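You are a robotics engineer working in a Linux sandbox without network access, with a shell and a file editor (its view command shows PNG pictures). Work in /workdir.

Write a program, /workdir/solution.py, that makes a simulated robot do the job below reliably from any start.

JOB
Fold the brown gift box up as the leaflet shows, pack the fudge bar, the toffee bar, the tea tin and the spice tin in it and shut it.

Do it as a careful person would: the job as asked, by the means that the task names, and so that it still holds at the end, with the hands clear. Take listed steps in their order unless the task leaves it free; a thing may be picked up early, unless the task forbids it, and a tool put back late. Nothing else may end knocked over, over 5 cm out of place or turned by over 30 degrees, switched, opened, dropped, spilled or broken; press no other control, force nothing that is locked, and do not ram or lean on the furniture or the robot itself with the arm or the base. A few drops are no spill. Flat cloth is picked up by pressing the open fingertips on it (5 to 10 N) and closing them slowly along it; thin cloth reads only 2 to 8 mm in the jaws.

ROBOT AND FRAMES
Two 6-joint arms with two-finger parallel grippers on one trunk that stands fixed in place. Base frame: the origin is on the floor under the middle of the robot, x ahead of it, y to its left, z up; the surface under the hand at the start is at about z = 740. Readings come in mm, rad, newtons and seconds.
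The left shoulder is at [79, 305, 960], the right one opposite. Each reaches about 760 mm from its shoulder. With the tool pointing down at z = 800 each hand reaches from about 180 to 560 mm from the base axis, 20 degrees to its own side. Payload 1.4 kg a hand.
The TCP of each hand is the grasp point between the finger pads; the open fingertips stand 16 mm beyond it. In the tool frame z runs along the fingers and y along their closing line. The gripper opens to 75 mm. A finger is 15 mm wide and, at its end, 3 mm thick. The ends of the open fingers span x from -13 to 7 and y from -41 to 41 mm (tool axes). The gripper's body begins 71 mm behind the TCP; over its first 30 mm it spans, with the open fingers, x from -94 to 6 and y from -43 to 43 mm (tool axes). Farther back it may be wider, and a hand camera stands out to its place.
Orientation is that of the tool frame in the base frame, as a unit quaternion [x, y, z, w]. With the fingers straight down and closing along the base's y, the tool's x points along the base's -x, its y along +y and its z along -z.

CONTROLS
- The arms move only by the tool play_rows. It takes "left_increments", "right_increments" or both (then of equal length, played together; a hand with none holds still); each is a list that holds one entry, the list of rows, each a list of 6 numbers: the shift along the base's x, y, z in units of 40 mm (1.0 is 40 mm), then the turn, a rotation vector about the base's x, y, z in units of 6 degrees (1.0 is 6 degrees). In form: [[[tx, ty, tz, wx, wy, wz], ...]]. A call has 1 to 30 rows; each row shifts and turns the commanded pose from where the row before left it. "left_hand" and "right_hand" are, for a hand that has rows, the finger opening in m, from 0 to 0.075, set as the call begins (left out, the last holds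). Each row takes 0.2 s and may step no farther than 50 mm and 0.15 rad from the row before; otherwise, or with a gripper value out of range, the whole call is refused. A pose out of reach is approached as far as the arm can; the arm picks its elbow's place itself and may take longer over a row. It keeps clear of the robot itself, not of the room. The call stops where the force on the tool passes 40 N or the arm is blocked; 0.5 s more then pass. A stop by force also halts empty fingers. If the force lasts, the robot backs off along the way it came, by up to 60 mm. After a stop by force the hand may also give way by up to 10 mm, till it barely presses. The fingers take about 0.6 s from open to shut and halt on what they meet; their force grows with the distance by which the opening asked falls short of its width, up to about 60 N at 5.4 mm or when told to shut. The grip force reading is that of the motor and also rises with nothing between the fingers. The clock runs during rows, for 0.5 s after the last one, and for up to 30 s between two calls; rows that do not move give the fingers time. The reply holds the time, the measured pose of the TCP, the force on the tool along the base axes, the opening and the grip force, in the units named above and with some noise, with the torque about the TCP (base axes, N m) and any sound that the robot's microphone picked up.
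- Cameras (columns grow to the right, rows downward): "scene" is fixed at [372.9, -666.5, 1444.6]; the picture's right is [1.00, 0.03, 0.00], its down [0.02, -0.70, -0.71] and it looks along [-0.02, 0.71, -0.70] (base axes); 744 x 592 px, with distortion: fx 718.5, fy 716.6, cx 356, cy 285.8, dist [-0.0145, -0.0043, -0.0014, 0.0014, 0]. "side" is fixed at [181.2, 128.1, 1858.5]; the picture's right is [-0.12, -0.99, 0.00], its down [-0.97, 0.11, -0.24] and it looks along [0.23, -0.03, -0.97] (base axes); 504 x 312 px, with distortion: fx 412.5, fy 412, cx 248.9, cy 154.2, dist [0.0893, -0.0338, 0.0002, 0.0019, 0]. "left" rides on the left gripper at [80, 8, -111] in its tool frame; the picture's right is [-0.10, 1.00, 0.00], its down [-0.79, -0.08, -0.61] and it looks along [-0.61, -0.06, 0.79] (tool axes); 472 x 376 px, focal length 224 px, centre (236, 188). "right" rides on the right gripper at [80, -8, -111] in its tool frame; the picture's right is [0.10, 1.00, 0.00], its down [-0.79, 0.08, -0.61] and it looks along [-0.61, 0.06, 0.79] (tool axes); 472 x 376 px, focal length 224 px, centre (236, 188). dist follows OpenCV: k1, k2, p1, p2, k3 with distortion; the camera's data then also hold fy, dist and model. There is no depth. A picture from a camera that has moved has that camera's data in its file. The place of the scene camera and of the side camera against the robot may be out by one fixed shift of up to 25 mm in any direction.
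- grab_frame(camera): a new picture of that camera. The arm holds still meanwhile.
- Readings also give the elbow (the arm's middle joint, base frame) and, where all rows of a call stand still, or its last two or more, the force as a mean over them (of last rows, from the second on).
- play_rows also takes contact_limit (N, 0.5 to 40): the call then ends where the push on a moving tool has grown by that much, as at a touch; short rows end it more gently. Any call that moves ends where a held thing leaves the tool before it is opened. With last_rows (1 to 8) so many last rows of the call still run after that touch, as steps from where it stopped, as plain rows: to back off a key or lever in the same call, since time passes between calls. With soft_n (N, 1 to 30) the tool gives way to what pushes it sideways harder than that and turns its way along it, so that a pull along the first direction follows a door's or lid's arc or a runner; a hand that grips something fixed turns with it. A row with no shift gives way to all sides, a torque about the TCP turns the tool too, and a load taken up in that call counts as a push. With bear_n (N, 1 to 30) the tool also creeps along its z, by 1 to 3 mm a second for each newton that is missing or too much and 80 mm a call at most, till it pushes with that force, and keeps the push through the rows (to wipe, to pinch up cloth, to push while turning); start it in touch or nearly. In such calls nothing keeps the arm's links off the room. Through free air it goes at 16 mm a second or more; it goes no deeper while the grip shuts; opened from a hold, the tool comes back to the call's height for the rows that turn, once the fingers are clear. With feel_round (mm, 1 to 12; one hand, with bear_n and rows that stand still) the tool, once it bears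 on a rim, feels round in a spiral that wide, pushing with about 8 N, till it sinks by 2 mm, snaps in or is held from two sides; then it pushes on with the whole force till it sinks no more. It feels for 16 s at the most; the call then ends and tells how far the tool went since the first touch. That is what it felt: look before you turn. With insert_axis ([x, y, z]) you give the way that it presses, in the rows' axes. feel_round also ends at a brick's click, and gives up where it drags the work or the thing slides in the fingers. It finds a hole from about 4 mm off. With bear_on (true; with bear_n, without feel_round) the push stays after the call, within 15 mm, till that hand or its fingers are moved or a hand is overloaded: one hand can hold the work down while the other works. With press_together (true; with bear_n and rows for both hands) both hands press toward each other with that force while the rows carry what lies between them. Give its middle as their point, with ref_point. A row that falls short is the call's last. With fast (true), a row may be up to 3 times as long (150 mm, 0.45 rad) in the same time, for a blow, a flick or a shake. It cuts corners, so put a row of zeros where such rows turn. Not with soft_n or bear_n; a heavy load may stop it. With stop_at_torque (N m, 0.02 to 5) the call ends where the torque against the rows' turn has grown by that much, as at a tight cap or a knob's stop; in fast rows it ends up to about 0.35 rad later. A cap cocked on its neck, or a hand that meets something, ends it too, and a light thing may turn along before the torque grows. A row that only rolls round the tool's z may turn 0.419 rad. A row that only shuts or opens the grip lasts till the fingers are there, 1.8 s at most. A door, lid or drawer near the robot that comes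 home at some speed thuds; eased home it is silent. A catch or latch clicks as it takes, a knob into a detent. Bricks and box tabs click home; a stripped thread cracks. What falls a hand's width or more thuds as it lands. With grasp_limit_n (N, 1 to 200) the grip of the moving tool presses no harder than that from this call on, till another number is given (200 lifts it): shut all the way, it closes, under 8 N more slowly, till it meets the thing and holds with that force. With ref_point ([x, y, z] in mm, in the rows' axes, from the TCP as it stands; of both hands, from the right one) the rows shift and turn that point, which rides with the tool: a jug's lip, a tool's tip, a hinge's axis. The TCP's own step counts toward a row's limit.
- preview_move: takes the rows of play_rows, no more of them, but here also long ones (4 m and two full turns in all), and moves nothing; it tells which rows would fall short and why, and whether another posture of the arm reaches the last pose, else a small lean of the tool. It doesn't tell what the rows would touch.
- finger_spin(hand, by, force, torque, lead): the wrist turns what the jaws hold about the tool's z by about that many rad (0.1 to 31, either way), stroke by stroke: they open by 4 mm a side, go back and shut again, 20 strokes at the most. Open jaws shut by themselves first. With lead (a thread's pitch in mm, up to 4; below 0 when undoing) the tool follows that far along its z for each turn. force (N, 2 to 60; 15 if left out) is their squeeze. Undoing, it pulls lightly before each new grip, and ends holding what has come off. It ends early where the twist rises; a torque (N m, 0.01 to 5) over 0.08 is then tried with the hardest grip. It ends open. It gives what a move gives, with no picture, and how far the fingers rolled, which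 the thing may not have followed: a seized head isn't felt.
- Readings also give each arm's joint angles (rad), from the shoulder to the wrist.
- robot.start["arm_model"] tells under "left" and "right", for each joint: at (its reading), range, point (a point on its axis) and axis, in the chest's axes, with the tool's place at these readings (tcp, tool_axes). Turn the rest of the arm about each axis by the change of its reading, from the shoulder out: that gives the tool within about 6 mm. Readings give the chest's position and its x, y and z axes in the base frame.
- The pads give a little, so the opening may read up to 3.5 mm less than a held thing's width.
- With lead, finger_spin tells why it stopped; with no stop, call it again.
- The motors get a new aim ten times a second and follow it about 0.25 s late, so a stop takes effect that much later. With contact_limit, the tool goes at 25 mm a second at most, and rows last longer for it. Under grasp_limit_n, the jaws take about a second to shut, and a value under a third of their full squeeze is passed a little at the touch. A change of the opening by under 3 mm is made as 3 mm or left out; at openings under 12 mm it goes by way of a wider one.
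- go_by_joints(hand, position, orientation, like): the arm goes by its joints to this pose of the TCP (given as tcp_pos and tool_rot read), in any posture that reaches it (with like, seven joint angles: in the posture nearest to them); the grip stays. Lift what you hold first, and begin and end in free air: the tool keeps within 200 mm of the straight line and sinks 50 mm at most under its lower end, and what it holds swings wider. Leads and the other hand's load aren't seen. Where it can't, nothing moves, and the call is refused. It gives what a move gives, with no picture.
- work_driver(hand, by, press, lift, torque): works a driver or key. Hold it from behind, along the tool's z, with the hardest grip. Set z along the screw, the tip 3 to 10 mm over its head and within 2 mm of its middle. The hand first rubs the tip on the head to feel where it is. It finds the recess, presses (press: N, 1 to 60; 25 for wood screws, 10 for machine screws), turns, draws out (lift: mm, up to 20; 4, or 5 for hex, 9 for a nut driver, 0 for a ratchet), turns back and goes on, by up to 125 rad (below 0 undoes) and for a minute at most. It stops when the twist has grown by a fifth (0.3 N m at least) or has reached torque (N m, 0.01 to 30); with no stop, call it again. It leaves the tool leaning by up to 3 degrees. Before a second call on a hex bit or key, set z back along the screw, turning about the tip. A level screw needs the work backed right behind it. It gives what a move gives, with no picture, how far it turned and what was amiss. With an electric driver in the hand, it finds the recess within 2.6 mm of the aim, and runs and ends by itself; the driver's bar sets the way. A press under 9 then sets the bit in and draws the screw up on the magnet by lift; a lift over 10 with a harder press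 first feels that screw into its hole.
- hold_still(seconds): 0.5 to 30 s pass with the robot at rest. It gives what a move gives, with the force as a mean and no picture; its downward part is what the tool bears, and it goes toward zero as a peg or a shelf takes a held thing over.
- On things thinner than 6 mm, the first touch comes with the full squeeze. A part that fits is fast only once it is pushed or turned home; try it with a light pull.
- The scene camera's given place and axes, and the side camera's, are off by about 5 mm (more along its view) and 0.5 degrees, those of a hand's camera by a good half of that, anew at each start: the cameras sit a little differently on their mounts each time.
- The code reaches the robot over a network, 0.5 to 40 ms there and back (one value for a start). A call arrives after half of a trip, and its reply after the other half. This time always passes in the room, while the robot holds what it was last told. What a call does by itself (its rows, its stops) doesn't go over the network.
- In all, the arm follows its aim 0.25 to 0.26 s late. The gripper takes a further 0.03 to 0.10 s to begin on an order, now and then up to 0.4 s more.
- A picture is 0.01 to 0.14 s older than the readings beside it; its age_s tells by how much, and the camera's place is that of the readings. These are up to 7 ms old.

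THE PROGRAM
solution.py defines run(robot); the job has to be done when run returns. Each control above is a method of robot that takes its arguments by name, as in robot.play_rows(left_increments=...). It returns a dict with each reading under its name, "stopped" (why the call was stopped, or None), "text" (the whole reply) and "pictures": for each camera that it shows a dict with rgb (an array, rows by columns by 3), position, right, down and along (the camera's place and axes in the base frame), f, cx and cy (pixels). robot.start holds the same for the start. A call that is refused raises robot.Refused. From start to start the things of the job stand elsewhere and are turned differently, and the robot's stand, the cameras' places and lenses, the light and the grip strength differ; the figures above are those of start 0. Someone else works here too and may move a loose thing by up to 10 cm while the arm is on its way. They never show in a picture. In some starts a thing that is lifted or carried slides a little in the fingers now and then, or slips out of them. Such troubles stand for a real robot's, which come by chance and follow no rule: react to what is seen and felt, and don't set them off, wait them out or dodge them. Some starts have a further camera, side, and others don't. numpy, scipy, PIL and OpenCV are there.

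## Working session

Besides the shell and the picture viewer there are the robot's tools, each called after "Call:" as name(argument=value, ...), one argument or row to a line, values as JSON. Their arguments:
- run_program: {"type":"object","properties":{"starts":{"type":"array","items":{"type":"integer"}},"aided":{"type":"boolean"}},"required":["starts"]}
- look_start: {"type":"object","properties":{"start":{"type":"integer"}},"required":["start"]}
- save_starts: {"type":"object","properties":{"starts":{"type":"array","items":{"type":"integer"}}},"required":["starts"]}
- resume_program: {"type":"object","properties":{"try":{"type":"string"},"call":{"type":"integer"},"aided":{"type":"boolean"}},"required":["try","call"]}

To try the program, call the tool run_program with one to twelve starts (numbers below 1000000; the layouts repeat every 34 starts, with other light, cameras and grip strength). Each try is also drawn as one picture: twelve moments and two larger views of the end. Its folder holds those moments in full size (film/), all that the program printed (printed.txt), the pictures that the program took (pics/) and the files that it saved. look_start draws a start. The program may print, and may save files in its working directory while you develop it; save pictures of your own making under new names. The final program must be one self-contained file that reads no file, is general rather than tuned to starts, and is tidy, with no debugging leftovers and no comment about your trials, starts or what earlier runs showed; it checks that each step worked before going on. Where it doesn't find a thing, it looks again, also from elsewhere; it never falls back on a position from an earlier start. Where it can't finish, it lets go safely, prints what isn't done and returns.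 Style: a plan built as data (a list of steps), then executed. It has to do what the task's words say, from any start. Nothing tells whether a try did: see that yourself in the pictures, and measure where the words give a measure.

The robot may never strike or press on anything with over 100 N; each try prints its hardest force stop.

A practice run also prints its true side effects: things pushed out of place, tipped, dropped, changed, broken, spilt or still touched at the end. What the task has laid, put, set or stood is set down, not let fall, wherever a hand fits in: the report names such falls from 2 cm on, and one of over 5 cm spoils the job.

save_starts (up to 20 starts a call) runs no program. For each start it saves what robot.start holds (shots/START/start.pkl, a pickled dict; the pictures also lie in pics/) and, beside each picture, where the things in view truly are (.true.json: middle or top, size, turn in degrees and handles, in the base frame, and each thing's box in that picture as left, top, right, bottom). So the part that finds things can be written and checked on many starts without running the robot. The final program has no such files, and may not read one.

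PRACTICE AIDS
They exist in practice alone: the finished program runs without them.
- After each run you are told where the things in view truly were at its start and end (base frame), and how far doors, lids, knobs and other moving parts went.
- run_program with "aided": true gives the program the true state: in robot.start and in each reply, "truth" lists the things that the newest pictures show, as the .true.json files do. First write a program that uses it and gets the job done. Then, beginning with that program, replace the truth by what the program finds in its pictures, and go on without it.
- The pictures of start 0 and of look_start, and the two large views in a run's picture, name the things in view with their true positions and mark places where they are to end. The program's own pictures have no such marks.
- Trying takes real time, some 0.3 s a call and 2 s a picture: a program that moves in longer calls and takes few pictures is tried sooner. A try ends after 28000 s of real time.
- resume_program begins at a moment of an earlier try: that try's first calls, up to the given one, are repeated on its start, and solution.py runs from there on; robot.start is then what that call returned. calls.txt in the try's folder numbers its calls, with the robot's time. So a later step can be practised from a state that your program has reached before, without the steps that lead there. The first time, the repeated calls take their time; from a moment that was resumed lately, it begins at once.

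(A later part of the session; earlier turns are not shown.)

```bash
cd /workdir && cat src/d_fold.py
```

```text
# ---------------------------------------------------------------- folding

ENDS = {'front': -1, 'lid': 1}
SIDE_HOLDS = [('lid', 35), ('front', -25), ('lid', 55), ('front', -55), ('lid', 0), ('front', 0)]
Pin = namedtuple('Pin', 'y tilt lean')


def ray(angle):
    return np.array([cos(angle), 0, sin(angle)])


def spring_back(angle):
    """The angle that a crease keeps after it has been folded so far."""
    return 0.585 * (angle - 12)


def width_of(panel):
    return (np.subtract(PANELS[panel].outline, PANELS[panel].crease) @ PANELS[panel].out).max()


def on_lid(back, lid, along):
    """A point on the outside of the lid, in the axes of the back crease."""
    return UP * CARD / 2 + 51 * ray(back) + along * ray(back + lid) + 4 * ray(back + lid - 90)


def bends(panel, *angles):
    return [{panel: angle} for angle in angles]


class Folding:
    """The hand work on the card. The 'front' hand works at the front wall's end of the box, the 'lid' hand at the other."""

    def site(self, origin, out, along):
        """Axes on the table at a place of the blank."""
        return self.box @ frame(np.array([[*out, 0], [*along, 0], UP]).T, (*origin, 0))

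    def crease(self, panel, hand=None, at=0):
        """Axes on a crease: x outward over the panel, y along the crease toward the hand's camera."""
        (x, y), out = PANELS[panel].crease, PANELS[panel].out
        return self.site((x, at), out, (0, ENDS[hand])) if out[0] else self.site((at, y), out, (-1, 0))

    def stand(self, x, aside=100):
        """The pose in which the box lies across in front of the robot, with the middle of its floor at x."""
        return frame(np.diag([1, self.mirror, 1]), (x, -self.mirror * aside, TABLE))

    def rim(self):
        return place_each((self.box @ panel_poses(self.angles))[RIM_PANEL], RIM)

    def travel(self, arm, goal, grip=None):
        self.hands.travel(arm, goal, max(70, self.rim()[:, 2].max() - TABLE + 25), grip)

    def park(self, *arms):
        for arm in arms:
            goal = way(on_table(330, arm.side * 320, 90 - 70 * arm.side), (0, 0, 190), lean=20)
            shift, spin = gap(arm.goal.pose, goal.pose)
            if norm(shift) > 45 or norm(spin) > 0.3:
                self.hands.travel(arm, goal, 190, grip=75)

    def approach(self, arm, goal, grip, guesses=()):
        """Goes to a goal that is given in terms of the box's place, until the box is seen to be still there."""
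        for _ in range(3):
            aim = goal()
            self.travel(arm, arm.nearest(aim), grip)
            self.look(arm, guesses)
            if norm(gap(aim.pose, goal().pose)[0]) < 20:
                return
        raise Trouble('the box does not stay put')

    def pry(self, arm, crease, width, strokes):
        """Raises the edge of a flat panel: one fingertip pins the card, the other bites the edge and rolls up."""
        move, foot = self.hands.move, width - 69

        def stance(roll, opening=75, press=0, brace=0, share=0.0):
            return way(crease, (foot, 0, CARD), roll, 0, opening / 2, (-brace, 0, -press), opening * share)

        move(arm, way(crease, (width - 32, 0, 15)), step=15)
        move(arm, stance(-2.5), step=6)
        for first, (roll, bite) in zip((-2.5, 0), strokes):
            share = 0.12 if first else 0.02
            move(arm, stance(first, 75, 22, 1, share), grip=75, swing=6)
            move(arm, [stance(first, 75, 22, 2, share), stance(first, 69, 22, bite / 2, share)], grip=0, grasp_limit_n=bite, rest=1)
            for angle in range(8, roll + 1, 8):
                goal = stance(angle, arm.width - 2, 22, bite / 2)
                if arm.width > width and arm.margin([goal]) > 3:
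                    move(arm, goal, swing=2.7)
            move(arm, stance(np.degrees(np.arcsin(crease[:3, 0] @ arm.goal.pose[:3, 2])), 70, 22, 2), grip=70)
        move(arm, stance(0, 75, 0), swing=6, grip=75)

    def pinch(self, panel, hand, at, lean=0):
        """Shuts the jaws on a raised panel, which stands it up between them; gives the hand's way for each angle of the fold."""
        arm, move, width = self.arm(hand), self.hands.move, width_of(panel)
        middle = width / 2 * min(1, 1.2 * cos(self.angles[panel]))
        self.approach(arm, lambda: way(self.crease(panel, hand, at), (middle, 0, 65), lean=lean), 75)
        crease, low = self.crease(panel, hand, at), 4 + 7 * sin(lean)
        move(arm, way(crease, (middle, 0, low + 5), lean=lean))
        move(arm, way(crease, (middle, 0, low), lean=lean))
        move(arm, [way(crease, (share * middle, 0, low), lean=lean) for share in (1, 1, 0.8, 0.4, 0)], grip=0, rest=2)
        move(arm, way(crease, (0, 0, arm.tip(crease)[2]), lean=lean, force=(0, 0, -4)))
        require(0.8 < arm.width < 5, f'the {panel} is not between the fingers')
        reach, self.angles[panel] = arm.tip(crease)[2], max(self.angles[panel], spring_back(90))
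        return lambda by, press=4: way(self.crease(panel, hand, at), reach * ray(by) + UP * 2 * (press == 0), by - 90, lean,
                                       force=(0, 0, -press))

    def choose_hold(self, panel, holds):
        """The first hand and place along a panel's crease that are well within reach; draws the box nearer if there are none."""
        def margin(hold):
            arm, crease = self.arm(hold[0]), self.crease(panel, *hold)
            goals = [way(crease, (25, 0, 20)), way(crease, (0, 0, 4))]
            if self.angles[panel] < 15:
                goals += [way(crease, (-18, 0, CARD), roll, 0, 37 - roll / 3, (-roll / 5, 0, -22)) for roll in (-3, 24)]
            return min(arm.margin(goals), (80 + arm.side * crease[1, 3]) / 4, 7)

        for _ in range(4):
            if max(map(margin, holds)) > 3:
                return max(holds, key=margin)
            self.draw_near()
        raise Trouble(f'the {panel} is out of reach')

    def draw_near(self):
        """Slides the box some way toward the robot with fingertips that press on its floor."""
        spots = place(self.box, list(product((-45, 0, 45), (-35, 10, 55), [0])))
        arm, spot = min(product(self.hands.arms, spots), key=lambda pair: abs(norm(pair[1] - pair[0].base) - 380))
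        site = on_table(*spot[:2], heading(spot - arm.base) + 90)
        toward = unit(self.stand(385)[:3, 3] - self.box[:3, 3]) @ site[:3, :3]
        lean = next((by for by in range(10, 50, 10) if arm.margin([way(site, (0, 0, 30), lean=by)]) > 8), 50)
        self.park(self.other(arm))
        self.travel(arm, way(site, (0, 0, 25), lean=lean), 0)
        self.hands.move(arm, [way(site, toward * far + UP * height, lean=lean, force=toward * pull - UP * press) for far, height, pull, press
                              in ((0, 5, 0, 0), (0, 5, 0, 7), (10, 5, 4.5, 7), (80, 5, 4.5, 7), (80, 5, 0, 0), (80, 30, 0, 0))], step=8)
        self.box = frame(origin=site[:3, :3] @ toward * 75) @ self.box
        self.travel(arm, way(site, (0, 90, 110), lean=10))
        self.look(arm)

    def drag(self, arm, bent, goal):
        start, path = self.box, []
        for share in np.linspace(0, 1, 5):
            self.box = between(start, goal, share)
            path.append(bent(90, 0))
        self.hands.move(arm, path, step=15, swing=4)

    def shift_box(self, x, aside=100):
        """Slides the box back to where it is worked on, if it has left that place."""
        shift, spin = gap(self.box, self.stand(x, aside))
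        if abs(shift[0]) > 14 or abs(shift[1]) > 25 or np.degrees(norm(spin)) > 5:
            hand, at = self.choose_hold('near side', SIDE_HOLDS[1:])
            self.park(self.other(self.arm(hand)))
            self.drag(self.arm(hand), self.pinch('near side', hand, at), self.stand(x, aside))
            self.hands.move(self.arm(hand), grip=40, rest=2)
            self.inspect(hand, at)

    def fold_panel(self, panel, holds, angle, folded_at, left_at):
        """Pries a panel up, folds it so far over that it stays up, and slides the box to where it is needed next."""
        def check(*angles):
            self.travel(arm, arm.nearest(way(self.crease(panel, hand, at), (-85, 0, 85))), 75)
            self.look(arm, [bends(panel, *angles)])

        for attempt in range(5):
            hand, at = self.choose_hold(panel, holds)
            arm, width = self.arm(hand), width_of(panel)
            self.park(self.other(arm))
            if self.angles[panel] > 17 - attempt:
                break
            self.approach(arm, lambda: way(self.crease(panel, hand, at), (width - 32, 0, 60)), 75)
            self.pry(arm, self.crease(panel, hand, at), width, [(16, 12), (32, 10)][int(self.angles[panel] > 7):])
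            check(4, 20)
        bent = self.pinch(panel, hand, at)
        self.drag(arm, bent, self.stand(folded_at))
        angle = next((by for by in range(angle, 90, -3) if arm.margin([bent(90), bent(by)], 0) > 3), 90)
        self.hands.move(arm, [bent(by) for by in np.linspace(90, angle, 6)], swing=6, rest=1)
        path, self.angles[panel] = [bent(by) for by in np.linspace(angle, 90, 4)], spring_back(angle)
        self.box = self.stand(left_at)
        self.hands.move(arm, [*path, bent(90, 0)], swing=7, step=15)
        self.hands.move(arm, grip=40, rest=2)
        check(10, 40, spring_back(angle))
        require(self.angles[panel] > spring_back(angle) - 18, f'the {panel} does not stay up')

    def pin(self, hand, y, tilt, lean):
        """Lets the other hand pin the card to the table, with shut fingers that lean away from this hand."""
        arm, end = self.other(self.arm(hand)), ENDS[hand]
        self.travel(self.arm(hand), way(self.site((0, y + 170 * end), (1, 0), (0, end)), (0, 0, 90), lean=25))
        site = self.site((0, y), (0, end), (-1, 0))
        self.travel(arm, way(site, (0, 0, 25), tilt, lean), 0)
        self.hands.move(arm, [way(site, (0, 0, 5), tilt, lean, force=(0, 0, -press)) for press in (0, 16)], step=8)

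    def press_over(self, panel, hand, at, angle, push, lean):
        """Presses a raised panel over with the fingertips, harder and harder, until it has reached an angle."""
        arm, width, rest = self.arm(hand), width_of(panel), self.angles[panel]
        radius, corner = width - 12, np.array([3, 0, CARD / 2 + 7 * sin(lean)])
        self.approach(arm, lambda: way(self.crease(panel, hand, at), (width * cos(rest) + 18, 0, 75), lean=lean), 0)
        crease = self.crease(panel, hand, at)

        def against(by, force=0.0):
            return way(crease, radius * ray(by) + CARD / 2 * ray(by - 90) + corner, lean=lean, force=ray(by + 88) * force)

        def reached():
            return heading((arm.tip(crease) - corner)[::2]) % 360 + 2

        self.hands.move(arm, way(crease, (width * cos(rest) + 18, 0, radius * sin(rest)), lean=lean))
        self.hands.move(arm, [against(by, np.clip((by - rest) / 90, 0, 0.55) * push) for by in (min(rest, 80), 85, 100, 115, 130)]
                        + [against(138, push)], step=10)
        for force in push * np.arange(4, 9) / 3:
            if reached() < angle - 3:
                self.hands.move(arm, against(min(angle, reached() + 6), force), rest=1)
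        self.angles[panel] = spring_back(min(angle, reached()))
        self.hands.move(arm, [against(by) for by in (135, 110, 80)], step=15)

    def sweep_ear(self, ear, hand):
        """Sweeps an ear round its crease, well past square. It is pushed low and far out, so that the side stays put."""
        arm, side, end = self.arm(hand), PANELS[PANELS[ear].parent].out[0], ENDS[hand]
        rest, wall = min(0, self.angles[ear]), self.angles[PANELS[ear].parent]

        def hinge():
            return self.site((side * 85, end * 75.8), (-side, 0), (0, end))

        def sweep(angle, tilt, push=0.0):
            radius, inward, height = (np.interp(angle, (0, 40, 90, 140), v) for v in ((45, 46, 43, 40), (0, 2, 0, -3), (18, 20, 23, 23)))
            point = (radius * sin(angle) + inward - 5 * cos(angle), radius * cos(angle) + np.interp(angle, (0, 30), (3, 7)), height)
            return way(hinge(), point, np.interp(angle, (50, 130), (tilt, 0)), 36, force=(push * cos(angle), -push * sin(angle), 0))

        def outside(tilt, height=18):
            return way(hinge(), (58 * sin(rest) - 40 * cos(wall) - 18, 58 * cos(rest) - 9, height), tilt, 36)

        tilt = next((t for t in range(20, 0, -4) if arm.margin([outside(t)], 0) > 4), 0)
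        self.approach(arm, lambda: outside(tilt, 72), 0)
        self.hands.move(arm, arm.nearest(outside(tilt)), step=15)
        self.hands.move(arm, [sweep(angle, tilt, 0.5 + angle / 120) for angle in np.linspace(0, 166, 8)], step=18, rest=1)
        self.hands.move(arm, [sweep(angle, 0) for angle in range(135, 59, -25)], step=20)
        self.angles[ear] = spring_back(162)

    def square_up(self, panels, hand, pin, at, stroke, *details):
        """Works on some panels, while the other hand pins the card, until they are seen to stay about square."""
        for attempt in range(3):
            slack = [panel for panel in panels if self.angles[panel] < (83, 80, 72)[attempt]]
            if slack:
                self.shift_box(390)
                self.pin(hand, *pin)
                for panel in slack:
                    stroke(self, panel, hand, *details)
                self.inspect(hand, at, [bends(panel, 0, 30, 60, 88) for panel in panels])
        require(min(self.angles[panel] for panel in panels) > 65, 'a panel does not stay folded')

    def fold_ears(self, ears, hand, pin):
        self.inspect(hand, 75 * ENDS[hand], [bends(ear, -40, -15, 20, 88) for ear in ears])
        self.square_up(ears, hand, pin, 75 * ENDS[hand], Folding.sweep_ear)

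    def start_front(self):
        """Tips the box onto its front wall, which the table then bends up far enough for a finger to get under it."""
        arm = self.arm('front')
        self.shift_box(390)
        self.park(self.other(arm))
        held, crease = self.pinch('near side', 'front', -25, -5)(88, 3), self.crease('front wall')
        path = [Way(crease @ frame(turn((0, 1, 0), angle)) @ inverse(crease) @ held.pose, held.wrench) for angle in range(0, 61, 15)]
        self.hands.move(arm, path, swing=7.5, rest=1)
        self.hands.move(arm, path[-2::-1], swing=7.5)
        self.hands.move(arm, grip=40, rest=2)
        self.angles['front wall'] = 20
        self.inspect('front', -170, [bends('front wall', 5, 25)])
        require(self.angles['front wall'] > 11, 'the front wall does not stay up')

    def roll_front(self):
        """Scoops the front wall up and rolls the inner wall over the ears."""
        arm, move, crease = self.arm('front'), self.hands.move, self.crease('front wall')

        def scoop(angle):
            return way(crease, 88 * ray(angle), np.interp(angle, (40, 80), (-45, -30)), force=ray(angle + 90) * min(2, angle / 25))

        def over(bend, push):
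            point = UP * 52.4 + 6.7 * ray(90 + min(bend, 100)) + 35 * ray(90 + bend) + CARD / 2 * ray(bend)
            return way(crease, point, np.interp(bend, (100, 150), (-30, 0)), shift=25, force=ray(180 + bend) * push)

        self.travel(arm, way(crease, (125, 0, 60), -45), 0)
        move(arm, way(crease, (112, 0, 14), -45))
        move(arm, [scoop(angle) for angle in range(10, 71, 20)] + [way(crease, (28, 0, 68), -30)], step=14)
        move(arm, grip=50, rest=1)
        move(arm, over(0, 2.5))
        move(arm, [over(bend, 4.5 + bend / 100) for bend in range(25, 151, 25)], step=6, swing=4)

    def seat_tabs(self):
        """Squeezes the inner wall against the front wall and slides its tabs down into their slots."""
        arm, move, crease = self.arm('front'), self.hands.move, self.crease('front wall')
        move(arm, way(crease, (-12, 0, 14)), step=6)
        move(arm, way(crease, (-5, 0, 22)), grip=0, step=2, rest=2)
        move(arm, way(crease, (-4, 0, 18), 4, force=(6, 0, 0)), grip=0, grasp_limit_n=11, rest=2)
        move(arm, way(crease, (-4, 0, 15), 4, force=(6, 0, -22)), step=1, rest=2)
        move(arm, way(crease, (-4, 0, 8)), grip=24)
        move(arm, way(crease, (-4, 0, 70)), step=15)

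    def lock_front(self):
        arm, walls = self.arm('front'), ('front wall', 'wall top', 'inner wall')
        self.shift_box(390)
        self.pin('front', 5, 30, 15)
        self.roll_front()
        self.seat_tabs()
        self.angles.update(dict.fromkeys([*walls, 'near side', 'far side'], 90))
        self.inspect('front', -100, [[dict(zip(walls, state)) for state in ((90, 90, 90), (55, 45, 35), (45, 20, 0), (20, 0, 0))]])
        require(self.angles['front wall'] > 78 and sum(self.angles[wall] for wall in walls) > 235, 'the front wall is not locked')
        top = self.site((0, -73), (1, 0), (0, -1))
        self.hands.move(arm, way(top, (0, 0, 68)))
        self.hands.move(arm, [way(top, (0, 0, 54), force=(0, 0, -press)) for press in (0, 24)], step=5, rest=2)
        self.hands.move(arm, [way(top, (0, 0, height)) for height in (54, 80)])

    def raise_back(self):
        """Tips the tray onto its back wall, which the table thus folds up, and sets it down where both hands reach it."""
        arm, move = self.arm('front'), self.hands.move

        def held(angle, height=34, press=3):
            crease = self.crease('back wall')
            grip = way(self.crease('near side', 'front', 20), (0, 0, height), lean=50, force=(0, 0, -press))
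            return Way(crease @ frame(turn((0, 1, 0), angle)) @ inverse(crease) @ grip.pose, grip.wrench)

        self.shift_box(388)
        self.park(self.other(arm))
        self.approach(arm, lambda: held(0, 75, 0), 40)
        move(arm, held(0, press=0))
        move(arm, grip=0, rest=3)
        require(0.8 < arm.width < 5, 'the near side is not between the fingers')
        self.box = self.stand(385, 190)
        move(arm, [held(0, press=0), *[held(angle) for angle in range(0, 89, 11)]], swing=7, rest=4)
        move(arm, [held(angle, press=1) for angle in range(77, -1, -11)], swing=7)
        self.box, self.angles['back wall'] = self.stand(385, 30), 32
        move(arm, held(0, press=0))
        move(arm, grip=40, rest=2)
        self.inspect('front', -20, [bends('back wall', 5, 20, 35, 50)])
        require(self.angles['back wall'] > 20, 'the back wall does not stay up')

    def swing_lid(self):
        """Pushes the lid up and over with one finger; the other one ends behind the back wall, as a brace."""
        arm, holder, move = self.arm('lid'), self.arm('front'), self.hands.move
        crease, rest = self.crease('back wall'), self.angles['back wall']

        def behind(back, lid, along, tilt, torque=170):
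            return way(crease, on_lid(back, lid, along), tilt, shift=35, force=ray(back + lid + 100) * torque / along)

        corner = on_lid(rest, self.angles['lid'], 148)
        self.hands.travel(holder, way(crease, (-150, 0, 70), 55), height=90, grip=0)
        move(holder, [way(crease, (-150, 0, 52), 55, force=(0, 0, -press)) for press in (0, 12)], step=8)
        self.hands.travel(arm, way(crease, corner + (35, 0, -22), -20, shift=35), height=corner[2] + 75, grip=70)
        path = [behind(back, 0, 126, np.interp(back, (50, 90), (-30, -45)), 130) for back in range(90, int(rest) + 15, -15)]
        path += [way(crease, corner + (-8, 0, -22), -20, shift=35)]
        move(arm, path[::-1] + [behind(90, lid, along, -45) for lid, along in ((10, 80), (22, 52), (36, 50), (50, 50))], step=18)
        move(holder, [Way(holder.goal.pose), way(crease, (-175, 0, 70), 55), way(crease, (-195, 0, 110), 45)])
        move(arm, behind(90, 65, 50, -45), step=5, rest=1)
        self.angles.update({'back wall': 90, 'lid': 65})
        self.look(holder, [bends('lid', 45, 65)])

    def tuck_flap(self):
        """Straddles the lid's corner, so that one finger steers the flap in behind the front wall, and presses the lid home."""
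        arm, brace, move, crease = self.arm('front'), self.arm('lid'), self.hands.move, self.crease('back wall')
        lid = self.angles['lid']

        def fork(lid, inward, push=0, press=0, rise=0):
            return way(crease, on_lid(90, lid, 148 - inward) + UP * (rise - 3), 22, shift=-18.5, force=(push, 0, -press))

        def behind(lid, press):
            return way(crease, on_lid(90, lid, 52), -36, shift=35, force=(0, 0, -press))

        move(arm, [fork(lid, -35, rise=35), fork(lid, 15, rise=35)], grip=37)
        move(arm, [fork(lid, 15), fork(65, 15, 0, 1), fork(66, 32, 5, 1.5)], step=6, rest=1)
        move(arm, fork(79, 30, 4, 3), step=6, rest=1)
        move(brace, behind(82, 6))
        move(arm, [fork(79, 22), fork(79, 5, rise=35)], step=10)
        move(brace, behind(90, 14), rest=1)
        move(arm, way(crease, (-135, 0, 85), 30), grip=0)
        move(arm, [way(crease, (-132, 0, 56), 30, force=(0, 0, -press)) for press in (2, 18)], step=8, rest=2)
        move(arm, [way(crease, (-132, 0, height), 30) for height in (56, 120)])
        move(brace, [behind(90, 0), Way(frame(origin=UP * 70) @ behind(90, 0).pose)])
        self.angles.update({'lid': 90, 'flap': 90})

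    def shut_lid(self):
        states = [[{'back wall': back, 'lid': lid} for back, lid in ((30, 0), (50, 10), (55, 35), (88, 50), (88, 70), (90, 90))]]
        self.inspect('front', -20, states)
        self.shift_box(385, 30)
        self.swing_lid()
        self.tuck_flap()
        self.inspect('front', -60, states)
        require(self.angles['back wall'] + self.angles['lid'] > 174, 'the lid does not stay shut')
```

```bash
cd /workdir && cat src/e_pack.py src/f_job.py tools/dev.py solution.py
```

```text
# ---------------------------------------------------------------- packing

Grip = namedtuple('Grip', 'arm spin lean')
SLOTS = {(False, 'front'): (-36, -28), (True, 'front'): (36, -34), (False, 'lid'): (36, 32), (True, 'lid'): (-36, 38)}


def fits_box(name, spin, lean):
    """Whether a sweet that is gripped this way can be set down between the walls."""
    return 0 <= lean <= 20 and (SWEETS[name].round or spin % 180 == 0)


def brushes(pose, points):
    """Whether the open hand in a pose would touch one of some points."""
    x, y, z = place(inverse(pose), points).T
    height = TIP[2] - z
    fingers = (height > -3) & (x < 12) & (x > -14 - height) & (abs(y) < 48 + height / 8)
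    return (fingers & (x > -100) | (np.hypot(x - 80, z + 111) < 35) & (abs(y) < 40)).any()


class Packing:
    """Moves the sweets."""

    def obstacles(self, but):
        """Points on the raised edges of the box and on the sweets."""
        rim = self.rim()
        tops = [place(site, corners_of(SWEETS[name])[1::2]) for name, site in self.sweets.items() if name != but]
        return np.vstack([rim[rim[:, 2] > TABLE + 8], *[(top[:, None] * 2 + top).reshape(-1, 3) / 3 for top in tops]])

    def choose_grip(self, name, site):
        """The handiest grip on a sweet at a site that is within reach and clear of the other things."""
        points, options = self.obstacles(name), []
        for arm, spin, lean in product(self.hands.arms, range(0, 360, 15 if SWEETS[name].round else 90), range(-30, 61, 10)):
            toward = arm.base - site[:3, 3]
            twisted = abs((heading(site[:, 1]) + spin - heading(toward) + 180) % 360 - 180)
            if twisted < 125 and norm(toward) < 530 + 5 * abs(lean):
                awkward = 200 * (not fits_box(name, spin, lean)) + 30 * (not fits_box(name, spin, 0))
                options.append((norm(toward) / 8 + abs(lean - 10) + twisted / 8 + awkward, Grip(arm, spin, lean)))
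        for _, grip in sorted(options, key=lambda option: option[0]):
            path = [self.over(site, grip, height) for height in (35, 10)]
            if not brushes(path[1].pose, points) and grip.arm.margin(path) > 4:
                return grip
        raise Trouble(f'the {name} cannot be reached')

    def over(self, site, grip, height, along=0):
        return way(site @ frame(turn(UP, grip.spin)), (0, along, height), lean=grip.lean)

    def is_packed(self, name):
        return (abs(place(inverse(self.box), self.sweets[name][:3, 3])[:2]) < (68, 62)).all()

    def hover(self, name):
        """Brings a hand over a sweet and sees it there; gives the grip, or None if the sweet is in the folded box."""
        for _ in range(5):
            site = self.sweets[name]
            if self.is_packed(name) and self.angles['front wall'] > 70:
                return None
            grip = self.choose_grip(name, site)
            self.park(self.other(grip.arm))
            self.travel(grip.arm, grip.arm.nearest(self.over(site, grip, 65, 55 * sin(grip.lean))), 75)
            if self.spot_sweets(self.picture(grip.arm), [name]):
                self.park(grip.arm)
                self.find_sweets([name])
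                continue
            shift, spin = gap(site, self.sweets[name])
            swing = 0 if SWEETS[name].round else (np.degrees(spin[2]) + 90) % 180 - 90
            site = self.sweets[name] = frame(origin=shift) @ site @ frame(turn(UP, swing))
            if norm(shift) < 15 and abs(swing) < 15 and grip.arm.margin([self.over(site, grip, 35), self.over(site, grip, 10)]) > 1:
                return grip
        raise Trouble(f'the {name} does not stay put')

    def carry(self, name, grip, target, height):
        """Takes the sweet under the hand, sets it down at a target and looks at it there."""
        arm, move, source = grip.arm, self.hands.move, self.sweets[name]
        move(arm, self.over(source, grip, 35))
        move(arm, self.over(source, grip, 10), step=12)
        move(arm, grip=0, grasp_limit_n=15, rest=5)
        require(abs(arm.width - SWEETS[name].size[grip.spin % 180 == 90]) < 7, f'the {name} is not between the fingers')
        _, along, low = arm.tip(source @ frame(turn(UP, grip.spin)))
        self.put_back = arm, self.over(source, grip, low, along), height
        self.hands.travel(arm, arm.nearest(self.over(target, grip, min(height, 75), along)), height)
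        move(arm, self.over(target, grip, low - 1, along), step=12)
        self.put_back, self.sweets[name] = None, on_table(*target[:2, 3], heading(target[:, 0]))
        move(arm, grip=arm.width + 11, rest=1)
        move(arm, [self.over(target, grip, 35, along), arm.nearest(self.over(target, grip, 65, along))])
        move(arm, grip=75)
        require(not self.spot_sweets(self.picture(arm), [name]), f'the {name} is not where it was put')

    def is_in_the_way(self, spot, room):
        """Whether a spot lies where the box will be slid along or worked on."""
        outline = place(inverse(self.box), self.rim())[::3]
        swept = np.vstack([place(between(self.box, self.stand(380), share), outline) for share in np.linspace(0, 1, 8)])
        return norm(swept[:, :2] - spot).min() < 50 + room or spot[0] < 585 + room and -370 - room < spot[1] * self.mirror < 320 + room

    def set_aside(self, name, grip):
        """Moves the sweet under the hand to a free spot from which it can be packed."""
        others = [site[:2, 3] for other, site in self.sweets.items() if other != name]

        def cost(spot):
            crowd = max(0, 125 - min(norm(spot - other) for other in others))
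            return crowd * 10 + 500 * self.is_in_the_way(spot, 15) + norm(spot - (430, 400 * grip.arm.side))

        spots = np.array(list(product(range(370, 531, 20), range(340, 561, 20)))) * (1, grip.arm.side)
        for spot, swing in product(sorted(spots, key=cost)[:20], (90, 0, 180)):
            target = on_table(*spot, heading(spot - grip.arm.base[:2]) + swing - grip.spin)
            if grip.arm.margin([self.over(target, grip, 10), self.over(target, grip, 45)]) > 4:
                return self.carry(name, grip, target, max(45, self.obstacles(name)[:, 2].max() - TABLE + 22))
        raise Trouble(f'there is no room for the {name}')

    def clear_way(self):
        self.park(*self.hands.arms)
        self.spot_sweets(self.picture(), SWEETS)
        for name in sorted(SWEETS, key=lambda name: not SWEETS[name].round):
            grip = self.is_in_the_way(self.sweets[name][:2, 3], 0) and self.hover(name)
            if grip:
                self.set_aside(name, grip)

    def pack(self, name):
        grip = self.hover(name)
        if grip and not fits_box(name, *grip[1:]):
            self.set_aside(name, grip)
            grip = self.hover(name)
        if grip:
            own = 'lid' if grip.arm is self.arm('lid') else 'front'
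            taken = [place(inverse(self.box), site[:3, 3]) for other, site in self.sweets.items() if self.is_packed(other)]
            slots = [SLOTS[SWEETS[name].round, end] for end in sorted(ENDS, key=lambda end: end != own)]
            slot = max(slots, key=lambda slot: min([50] + [norm(spot[:2] - slot) for spot in taken]))
            target = on_table(*place(self.box, (*slot, 0))[:2], heading(self.box[:, 1] * ENDS[own]) - 90 - grip.spin)
            self.carry(name, grip, frame(origin=UP * CARD) @ target, 80 if own == 'front' else self.rim()[:, 2].max() - TABLE + 45)
        require(self.is_packed(name), f'the {name} is not in the box')


# ---------------------------------------------------------------- the job

class Job(Looking, Folding, Packing):
    def __init__(self, robot):
        self.robot, self.hands = robot, Hands(robot)
        self.box, self.mirror, self.angles, self.sweets = None, 1, dict(FLAT), {}
        self.scene, self.put_back = None, None

    def arm(self, hand):
        return self.hands.arms[int(ENDS[hand] * self.mirror < 0)]

    def other(self, arm):
        return self.hands.arms[arm.side > 0]

    def let_go(self):
        """Sets down what is held, eases off and draws both hands away."""
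        if self.put_back and self.put_back[0].width > 15:
            with suppress(Trouble):
                self.hands.travel(*self.put_back)
        self.put_back = None
        for arm in self.arm('front'), self.arm('lid'):
            with suppress(Trouble):
                here = arm.pose
                self.hands.move(arm, Way(here), grip=arm.width + 12 if arm.width > 0.8 else None, rest=1)
                self.hands.move(arm, arm.nearest(Way(here @ frame(origin=(0, 0, -60)))), step=12)
        for arm in self.arm('front'), self.arm('lid'):
            with suppress(Trouble):
                self.park(arm)

    def take_stock(self):
        """Finds everything anew after a mishap."""
        if self.scene is not None:
            self.find_sweets([name for name in SWEETS if name not in self.sweets or not self.is_packed(name)])
            self.inspect('front', -60)

    def execute(self, step):
        for attempt in range(ATTEMPTS):
            try:
                if attempt:
                    self.take_stock()
                step.action(self, *step.details)
                return True
            except Trouble as trouble:
                print(f'{step.title}: {trouble}')
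                self.let_go()
        return False


Step = namedtuple('Step', 'title action details', defaults=[()])
ATTEMPTS = 4
PLAN = [
    Step('find the box', Job.calibrate),
    Step('find the sweets', Job.find_sweets),
    Step('make room', Job.clear_way),
    Step('fold the near side up', Job.fold_panel, ('near side', SIDE_HOLDS, 120, 370, 370)),
    Step('fold the far side up', Job.fold_panel, ('far side', [('front', -20), ('front', -50)], 140, 370, 390)),
    Step('square the sides', Job.square_up, (('far side', 'near side'), 'front', Pin(55, 25, 20), -75, Job.press_over, -30, 160, 9, 30)),
    Step('fold the front ears in', Job.fold_ears, (('far front ear', 'near front ear'), 'front', Pin(55, 25, 20))),
    Step('fold the back ears in', Job.fold_ears, (('far back ear', 'near back ear'), 'lid', Pin(-10, 30, 15))),
    Step('start the front wall', Job.start_front),
    Step('lock the front wall', Job.lock_front),
    Step('fold the near wing', Job.fold_panel, ('near wing', [('lid', 218)], 120, 385, 385)),
    Step('fold the far wing', Job.fold_panel, ('far wing', [('lid', 218)], 120, 385, 388)),
    Step('square the wings', Job.square_up, (('far wing', 'near wing'), 'lid', Pin(145, 30, 0), 240, Job.press_over, 222, 172, 6, 20)),
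    Step('fold the flap', Job.fold_panel, ('flap', [('lid', 0)], 135, 385, 385)),
    Step('fold the back wall up', Job.raise_back),
    *[Step(f'pack the {name}', Job.pack, (name,)) for name in ('toffee bar', 'spice tin', 'fudge bar', 'tea tin')],
    Step('shut the lid', Job.shut_lid),
]


def run(robot):
    job = Job(robot)
    for number, step in enumerate(PLAN):
        if not job.execute(step):
            print('Not done:', ', '.join(step.title for step in PLAN[number:]))
            return
    job.let_go()
    print('The box is folded, packed and shut.')
"""development harness round core.py: trace.txt (all calls), sum.txt (steps, looks), log.pkl (looks), ck_N.pkl (before step N)"""
import sys,os,pickle,traceback;sys.path[:0]=['/workdir/tools','/workdir']
import numpy as np,core
from core import *
DRY=sys.argv[0].endswith('dry.py')
ab=lambda n:{'floor':'-','front wall':'FW','back wall':'BW','wall top':'wt','inner wall':'iw','lid':'lid','flap':'flap'}.get(n) or ''.join(w[0] for w in n.split())
fi=lambda v:','.join('%d'%round(x) for x in v)
def caller():
    f=sys._getframe();o=[]
    while f:
        if f.f_code.co_filename.endswith(('core.py','solution.py')) and f.f_code.co_name not in('move','run','execute','travel'):o.append(f.f_code.co_name[:8]+(':%d'%f.f_lineno if not o else ''))
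        f=f.f_back
    return '<'.join(o[:1+(o[0][:4] in('appr','park','insp'))]) if o else ''
class Spy:
    def __init__(s,robot):
        s.r=robot;s.start=dict(robot.start);s.Refused=robot.Refused;s.truth={};s.log=[];s.errs=[];s.n=0;s.note(robot.start);s.last=robot.start;s.job=None;s.prev={}
        s.tr=open('trace.txt','w',buffering=1);s.su=open('sum.txt','w',buffering=1)
        s.start.setdefault('arm_model',pickle.load(open('/workdir/shots/0/start.pkl','rb'))['arm_model'])
    def say(s,*a):print(*a,file=s.tr);print(*a,file=s.su)
    def note(s,r):
        for t in r.get('truth',[]): s.truth[t['name'].replace('brown gift box ','')]=t
    def angles(s):
        m=s.job.mirror
        return {**FLAT,**{n.replace('lid ','').replace('right','far' if m>0 else 'near').replace('left','near' if m>0 else 'far'):t['now'] for n,t in s.truth.items() if 'now' in t}}
    def box(s):
        b=s.truth['brown gift box'];return s.job.G@on_table(*b['centre'][:2],b['yaw'])@np.diag([s.job.mirror,1,1,1])
    def state(s):
        if 'brown gift box' not in s.truth:return ''
        b=s.truth['brown gift box'];B=s.box();D={'B':(*map(int,B[:2,3]),int(heading(B[:,0])),b['tilt'])}
        D.update({ab(n):round(a) for n,a in s.angles().items()})
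        D.update({n[:3]:(*map(int,place(s.job.G,s.truth[n]['centre'])),s.truth[n]['tilt']) for n in SWEETS if n in s.truth})
        ch={k:v for k,v in D.items() if np.abs(np.subtract(v,s.prev.get(k,0))).max()>2.5};s.prev.update(ch)
        return ' '.join(f'{k}:{v}'.replace(' ','') for k,v in ch.items())
    def play_rows(s,**k):
        r=s.r.play_rows(**k);s.n+=1;s.note(r);s.last=r;h='left' if 'left_increments' in k else 'right'
        a=[x for x in s.job.hands.arms if x.name==h][0];a.take(r);e=place(a.pose,TIP)-place(a.goal.pose,TIP)
        s.errs.append((h,a.aim,a.joints,a.sense,a.bias,a.goal.wrench,caller()))
        extra=[l[:150] for l in r['text'].split('\n') if not l.startswith(('left_','right_','chest','time_s','stops so')) and 'joints allow' not in l]
        line=f"{s.n} {caller()} {h[0]} e{fi(e)} F{fi(r[h+'_contact_force'])} w{r[h+'_width']:.0f}",s.state(),*extra
        s.say(*line) if extra else print(*line,file=s.tr)
        return r
    def grab_frame(s,camera):
        r=s.r.grab_frame(camera=camera);s.n+=1;s.note(r);s.data=r['pictures'][camera];return r
    def go_by_joints(s,**k):s.n+=1;s.last=s.r.go_by_joints(**k);return s.last
    def hold_still(s,**k):s.n+=1;s.last=s.r.hold_still(**k);s.note(s.last);return s.last
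class Dev(Job):
    crutch=False
    def __init__(s,robot):
        spy=Spy(robot);spy.job=s;s.G=np.eye(4);super().__init__(spy)
    def picture(s,arm=None):
        p=super().picture(arm);R=s.robot
        R.log.append(dict(n=R.n,who=caller(),data=R.data,pose=p.pose,play=p.play,arm=arm and arm.name,joints=arm and arm.joints,read=arm and arm.read,box=s.box,angles=dict(s.angles),truth=dict(R.truth),G=s.G));return p
    def look(s,arm,guesses=()):
        R=s.robot
        if DRY:
            for g in guesses:
                s.angles.update(min(g,key=lambda b:sum(abs(s.angles[k]-v-(35 if 'ear' in k and s.angles[k]==0 else 0)+(15 if g[0][k]==4 else 0)) for k,v in b.items())))
            return
        old=s.box
        try:super().look(arm,guesses)
        finally:
            names=list(dict.fromkeys(k for g in guesses for k in g[0]));e=R.log[-1];e['guesses']=guesses
            if 'brown gift box' in R.truth:
                A=R.angles();d,w=gap(R.box(),s.box);e.update(tbox=R.box(),tangles=A);bad=norm(d)>4 or abs(w[2])>.04 or any(abs(s.angles[k]-A[k])>6 for k in names)
                line=f'   look {R.n} {caller()} err {fi([*d[:2],np.degrees(w[2])])}',*[f'{ab(k)} {s.angles[k]:.0f}/{A[k]:.0f}' for k in names]
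                R.say(*line,'VISION') if bad else print(*line,file=R.tr)
                if s.crutch and bad:
                    s.angles.update({k:A[k] for k in names})
                    if norm(d)>6 or abs(w[2])>.05:s.box=R.box()
            else:print(f'   look {R.n} {caller()} moved {fi(gap(old,s.box)[0][:2])}',*[f'{ab(k)} {s.angles[k]:.0f}' for k in names],file=R.tr)
    def choose_grip(s,name,site):
        g=super().choose_grip(name,site);print('   grip',name,fi(site[:2,3]),g.arm.name,*g[1:],file=s.robot.tr);return g
    def spot_sweets(s,picture,names,*a):
        if DRY:return []
        left=super().spot_sweets(picture,names,*a);R=s.robot;R.log[-1]['sweets']=list(names)
        print('   spot',R.n,*[n[:3]+(' -' if n in left else ' '+fi((s.sweets[n][:3,3]-(place(s.G,R.truth[n]['centre']) if n in R.truth else 0))[:2])) for n in names],file=R.tr);return left
def go(robot,resume=None,until=99,crutch=False):
    j=Dev(robot);R=j.robot;first=0;core.print=lambda *a:R.say('!!',R.n,*a)
    if resume:
        first=resume[1];d,j.hands.arms,R.n,R.truth=pickle.load(open('/workdir/runs/%s/ck_%d.pkl'%resume,'rb'));j.__dict__.update(d)
        if DRY:
            for a in j.hands.arms:robot.set(a.name,a.command,a.aim)
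    j.crutch=crutch
    try:
        for i,step in list(enumerate(PLAN))[first:until]:
            if DRY and i==0:
                j.mirror=np.sign(cos(R.truth['brown gift box']['yaw']));j.box=R.box();j.scene=np.eye(4);j.sweets={n:on_table(*R.truth[n]['centre'][:2],R.truth[n]['yaw']+90) for n in SWEETS};continue
            if not DRY and i>first:
                j.hands.take(R.hold_still(seconds=.5))
                pickle.dump(({k:v for k,v in j.__dict__.items() if k not in('robot','hands')},j.hands.arms,R.n,R.truth),open(f'ck_{i}.pkl','wb'))
            n=R.n;A0=R.angles();ok=j.execute(step)
            if i==0 and ok and R.truth:j.G=j.box@inverse(R.box());R.say('gauge',fi([*(j.box[:2,3]-R.truth['brown gift box']['centre'][:2]),heading(j.G[:,0])]),'mirror',j.mirror,*[fi(np.degrees(a.offsets))+'/'+fi(a.shift) for a in j.hands.arms])
            A=R.angles();R.say(f"== {i} {step.title.replace('the ','')} {n}-{R.n} t{R.last['time_s']:.0f}",*[f'{ab(k)}:{A[k]:.0f}' for k in A if abs(A[k]-A0[k])>3])
            if not ok:break
        else:
            if until>=len(PLAN):j.let_go();R.say('DONE',*[f'{ab(k)}:{a:.0f}' for k,a in R.angles().items() if abs(a-90)>3 and k!='floor'])
    except Exception:R.say(traceback.format_exc()[-700:])
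    finally:
        if not DRY:pickle.dump(dict(log=R.log,errs=R.errs),open('log.pkl','wb'))
import sys; sys.path.insert(0,'/workdir/tools')
import dev
def run(robot):dev.go(robot,crutch=True)
```

```bash
cd /workdir && ls runs | tail -5 && for s in 13 23 6; do echo "--- $s"; cat runs/047_start$s/sum.txt | cut -c1-220; done; nproc; free -g; cat tools/dry.py; cat tools/ov.py; cat tools/t.sh
```

```text
045_start13
046_start13
047_start13
047_start23
047_start6
--- 13
gauge -11,-1,0 mirror 1.0 0,-2,1,1,0,-4/-3,-3,-4 0,-1,0,3,1,-2/3,3,-3
== 0 find box 0-39 t61
== 1 find sweets 40-41 t67
== 2 make room 42-81 t125
== 3 fold near side up 82-152 t209 ns:55
!! 153 fold the far side up: the left hand cannot reach
== 4 fold far side up 153-199 t266 fs:72
== 5 square sides 200-230 t309 ns:84 nfe:-32 nbe:-32 fs:89 ffe:-37 fbe:-37
!! 246 fold the front ears in: the box does not look as it should
   look 260 inspect:693<fold_ear err 1,0,0 ffe 22/89 nfe -36/-32 VISION
!! 266 fold the front ears in: the box does not look as it should
   look 280 inspect:693<fold_ear err 2,2,1 ffe 87/89 nfe 23/-32 VISION
   look 295 inspect:693<square_u err 1,2,1 ffe 60/89 nfe -1/85 VISION
== 6 fold front ears in 231-295 t408 ns:68 nfe:85 fs:82 ffe:89
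   look 300 inspect:693<fold_ear err 5,-1,1 fbe -36/-37 nbe -44/-32 VISION
   look 321 inspect:693<square_u err 11,-2,3 fbe 88/88 nbe 1/88 VISION
== 7 fold back ears in 296-321 t451 ns:77 nbe:88 fs:74 fbe:88
   look 326 approach:773<pinch err 13,2,3 VISION
== 8 start front wall 322-338 t475 FW:26 ns:85
   look 360 inspect:693<lock_fro err 43,92,-90 FW 90/38 wt 90/0 iw 90/121 VISION
!! 360 lock the front wall: the box does not look as it should
362 let_go:1242 r e-3,-1,-1 F1,2,-2 w54 B:(-63,-293,94,155) heard: thud
363 let_go:1241 l e-2,0,3 F-1,-1,-2 w75 B:(-156,-284,77,159) heard: thud
!! 367 lock the front wall: the right hand cannot reach
!! 374 lock the front wall: the right hand cannot reach
!! 381 lock the front wall: the right hand cannot reach
== 9 lock front wall 339-387 t554 FW:38 wt:9 iw:66 fs:90
--- 23
15 circle_b:636 l e5,1,-7 F-2,6,0 w0  left hand out of reach, approached as far as the arm can: row 8 (row 8: the arm would meet the other arm; short by 4.0 mm and 0.052 rad)
!! 17 find the box: the left hand was held up
19 let_go:1242 l e26,-6,-65 F0,0,-2 w0  left hand out of reach, approached as far as the arm can: row 1 (row 1: the arm would meet the other arm; short by 9.0 mm and 0.017 rad)
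39 circle_b:636 l e6,2,-9 F-2,6,1 w0  left hand out of reach, approached as far as the arm can: row 8 (row 8: the arm would meet the other arm; short by 5.0 mm and 0.07 rad)
!! 41 find the box: the left hand was held up
60 circle_b:636 l e6,2,-9 F-2,6,0 w0  left hand out of reach, approached as far as the arm can: row 8 (row 8: the arm would meet the other arm; short by 4.0 mm and 0.07 rad)
!! 62 find the box: the left hand was held up
83 circle_b:636 l e4,4,-7 F-3,6,0 w0  left hand out of reach, approached as far as the arm can: row 8 (row 8: the arm would meet the other arm; short by 4.0 mm and 0.07 rad)
!! 85 find the box: the left hand was held up
== 0 find box 0-91 t136
--- 6
gauge -22,5,0 mirror 1.0 -1,-4,8,-1,0,-2/11,-6,-5 0,-1,0,2,0,0/-11,6,-2
== 0 find box 0-39 t61
== 1 find sweets 40-41 t66
== 2 make room 42-66 t104
   look 71 approach:773<fold_pan err 4,-3,0 VISION
   look 87 check:864 err 6,-3,0 ns -4/7 VISION
   look 113 approach:773<pinch err 6,-1,0 VISION
== 3 fold near side up 67-125 t183 ns:55
!! 126 fold the far side up: the left hand cannot reach
== 4 fold far side up 126-188 t258 fs:72
   look 206 approach:773<press_ov err -5,0,0 VISION
== 5 square sides 189-219 t301 ns:84 nfe:-33 nbe:-33 fs:89 ffe:-38 fbe:-38
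   look 229 approach:773<sweep_ea err 4,-1,0 VISION
   look 244 inspect:693<square_u err -2,0,0 ffe -0/89 nfe 58/88 VISION
== 6 fold front ears in 220-244 t340 nfe:88 fs:82 ffe:89
   look 249 inspect:693<fold_ear err 1,1,0 fbe 21/-37 nbe 24/-32 VISION
!! 252 fold the back ears in: the left hand cannot reach
   look 267 inspect:693<fold_ear err 7,1,0 fbe 19/-37 nbe -33/-32 VISION
!! 270 fold the back ears in: the left hand cannot reach
   look 285 inspect:693<fold_ear err 4,2,0 fbe 16/-37 nbe -32/-32 VISION
   look 291 approach:773<sweep_ea err 4,0,0 VISION
!! 291 fold the back ears in: the left hand cannot reach
!! 296 fold the back ears in: the left hand cannot reach
== 7 fold back ears in 245-299 t430
2
               total        used        free      shared  buff/cache   available
Mem:               3           0           3           0           0           3
Swap:              0           0           0
"""dry run of solution.py with a kinematic fake robot: python dry.py start ; prints margins under thresholds"""
import sys,os;sys.path[:0]=['/workdir/tools','/workdir']
from lib1 import *
from common import load
import dev
class Fake:
    class Refused(Exception):pass
    def __init__(s,n):
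        s.start,Tr=load(n);s.start['truth']=list(Tr.values());s.st={k:v for k,v in s.start.items() if k!='pictures'};s.st['text']='time_s';s.st['stopped']=None
        s.k={h:Kin(s.start['arm_model'][h],np.array(s.start['chest position'])) for h in H};s.W={}
        s.c={h:T(Ro.from_quat(s.st[h+'_tool_rot']).as_matrix(),s.st[h+'_tcp_pos']) for h in H}
    def q(s,h):return np.array(s.st[h+'_joint angles'])[Kin.IDX]
    def set(s,h,c,q):
        s.c[h]=c;s.st[h+'_joint angles']=list(np.insert(q,2,0));s.st[h+'_tcp_pos']=list(c[:3,3]);s.st[h+'_tool_rot']=list(Ro.from_matrix(c[:3,:3]).as_quat())
    def warn(s,kind,v,lim,*a):
        k=(dev.caller(),kind)
        if v<lim and v<s.W.get(k,(1e9,))[0]:s.W[k]=(round(float(v)),*a)
    def play_rows(s,**kw):
        s.st=dict(s.st);h,o=H if 'left_increments' in kw else H[::-1];q=s.q(h);rows=kw[h+'_increments'][0]
        if h+'_hand' in kw:
            g=kw.get('grasp_limit_n');s.st[h+'_width']=kw[h+'_hand']*1000 or (66 if g<13 else (61 if sys._getframe(3).f_locals['grip'].spin%180==90 and 'bar' in sys._getframe(3).f_locals['name'] else 47) if g<30 else 2.2 if dev.caller()[:5] in('pinch','raise') else 0)
        tr={n:cKDTree(v) for n,v in parts(s.k[o],s.q(o),o,s.st[o+'_width']).items()}
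        for i,r in enumerate(rows):
            assert np.linalg.norm(r[:3])<1.25 and np.linalg.norm(r[3:])<1.43
            s.c[h]=T(Ro.from_rotvec(np.radians(r[3:])*6).as_matrix()@s.c[h][:3,:3],s.c[h][:3,3]+np.array(r[:3])*40);q,e=s.k[h].ik(s.c[h],q)
            m=np.degrees(np.minimum(q-s.k[h].rng[:,0],s.k[h].rng[:,1]-q));s.warn('joint',m.min()-e,1.5,h,'J%d'%(m.argmin()+1))
            if i%2 and i<len(rows)-1:continue
            pp=parts(s.k[h],q,h,s.st[h+'_width'])
            d=min((tr[n].query(v,distance_upper_bound=80)[0].min()-22*((m=='cam')+(n=='cam')),m,n) for m,v in pp.items() for n in tr);s.warn('arms',d[0],25,h,*d[1:])
            for n,v in pp.items():s.warn('chest',np.hypot(np.maximum(v[:,0]-150,0),np.maximum(abs(v[:,2]-822)-30,0)).min()-25*(n=='cam'),20,h,n)
        s.set(h,s.c[h],q);s.st['time_s']+=.2*len(rows)+.5
        return s.st
    def hold_still(s,seconds):return s.st
    def grab_frame(s,camera):return dict(pictures=s.start['pictures'],truth=s.start['truth'])
if __name__=='__main__':
    os.makedirs('/workdir/tmp/dry'+sys.argv[1],exist_ok=True);os.chdir('/workdir/tmp/dry'+sys.argv[1]);import solution;F=Fake(int(sys.argv[1]))
    try:solution.run(F)
    finally:
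        print(sys.argv[1],*[l.strip() for l in open('sum.txt') if l[:2]!='=='],round(F.st['time_s']),*[' '.join(map(str,(*k,*v))) for k,v in F.W.items()],sep=' | ')
import sys,pickle;sys.path[:0]=['/workdir/tools','/workdir']
from core import *
from mont import mont
def overlay(P,box,A,col=(0,255,0),k=1.5,im=None):
    if im is None:im=cv2.resize(P.rgb[...,::-1],None,fx=k,fy=k,interpolation=cv2.INTER_CUBIC)
    poses=inverse(P.pose)@box@panel_poses(A);q=place_each(poses[RIM_PANEL],RIM)[::2]
    for u in (P.pixels(q[q[:,2]>20])+.5)*k-.5:
        if abs(u).max()<3000:cv2.circle(im,tuple(np.round(u*4).astype(int)),3,col,-1,cv2.LINE_AA,2)
    return im
def crop(P,box,im,k=1.5,w=700,h=420):
    if P.rgb.shape[0]==376:return im[:h,:w]
    u=P.project(place(box,(0,60,20)))*k;x=int(np.clip(u[0]-w/2,0,max(0,im.shape[1]-w)));y=int(np.clip(u[1]-h/2,0,max(0,im.shape[0]-h)));return im[y:y+h,x:x+w]
if __name__=='__main__':
    G={g[0]:g for g in pickle.load(open('/workdir/tmp/old.pkl','rb'))};ims=[]
    for t in sys.argv[1:]:
        _,pics,box,A=G[t];ims+=[crop(p,box,overlay(p,box,A)) for p in pics if p.name!='side']
    mont(ims,'/workdir/tmp/m.png',2)
#!/bin/sh
# t.sh START FROM TO [RUN]: trace by call number
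d=$(ls -d /workdir/runs/${4:-*}_start$1 | tail -1); awk -v a=$2 -v b=$3 '{if($1+0>0)n=$1+0; else if($2+0>0&&$1!="==")n=$2+0; if(n>=a&&n<=b)print}' $d/trace.txt | cut -c1-${W:-135}
```

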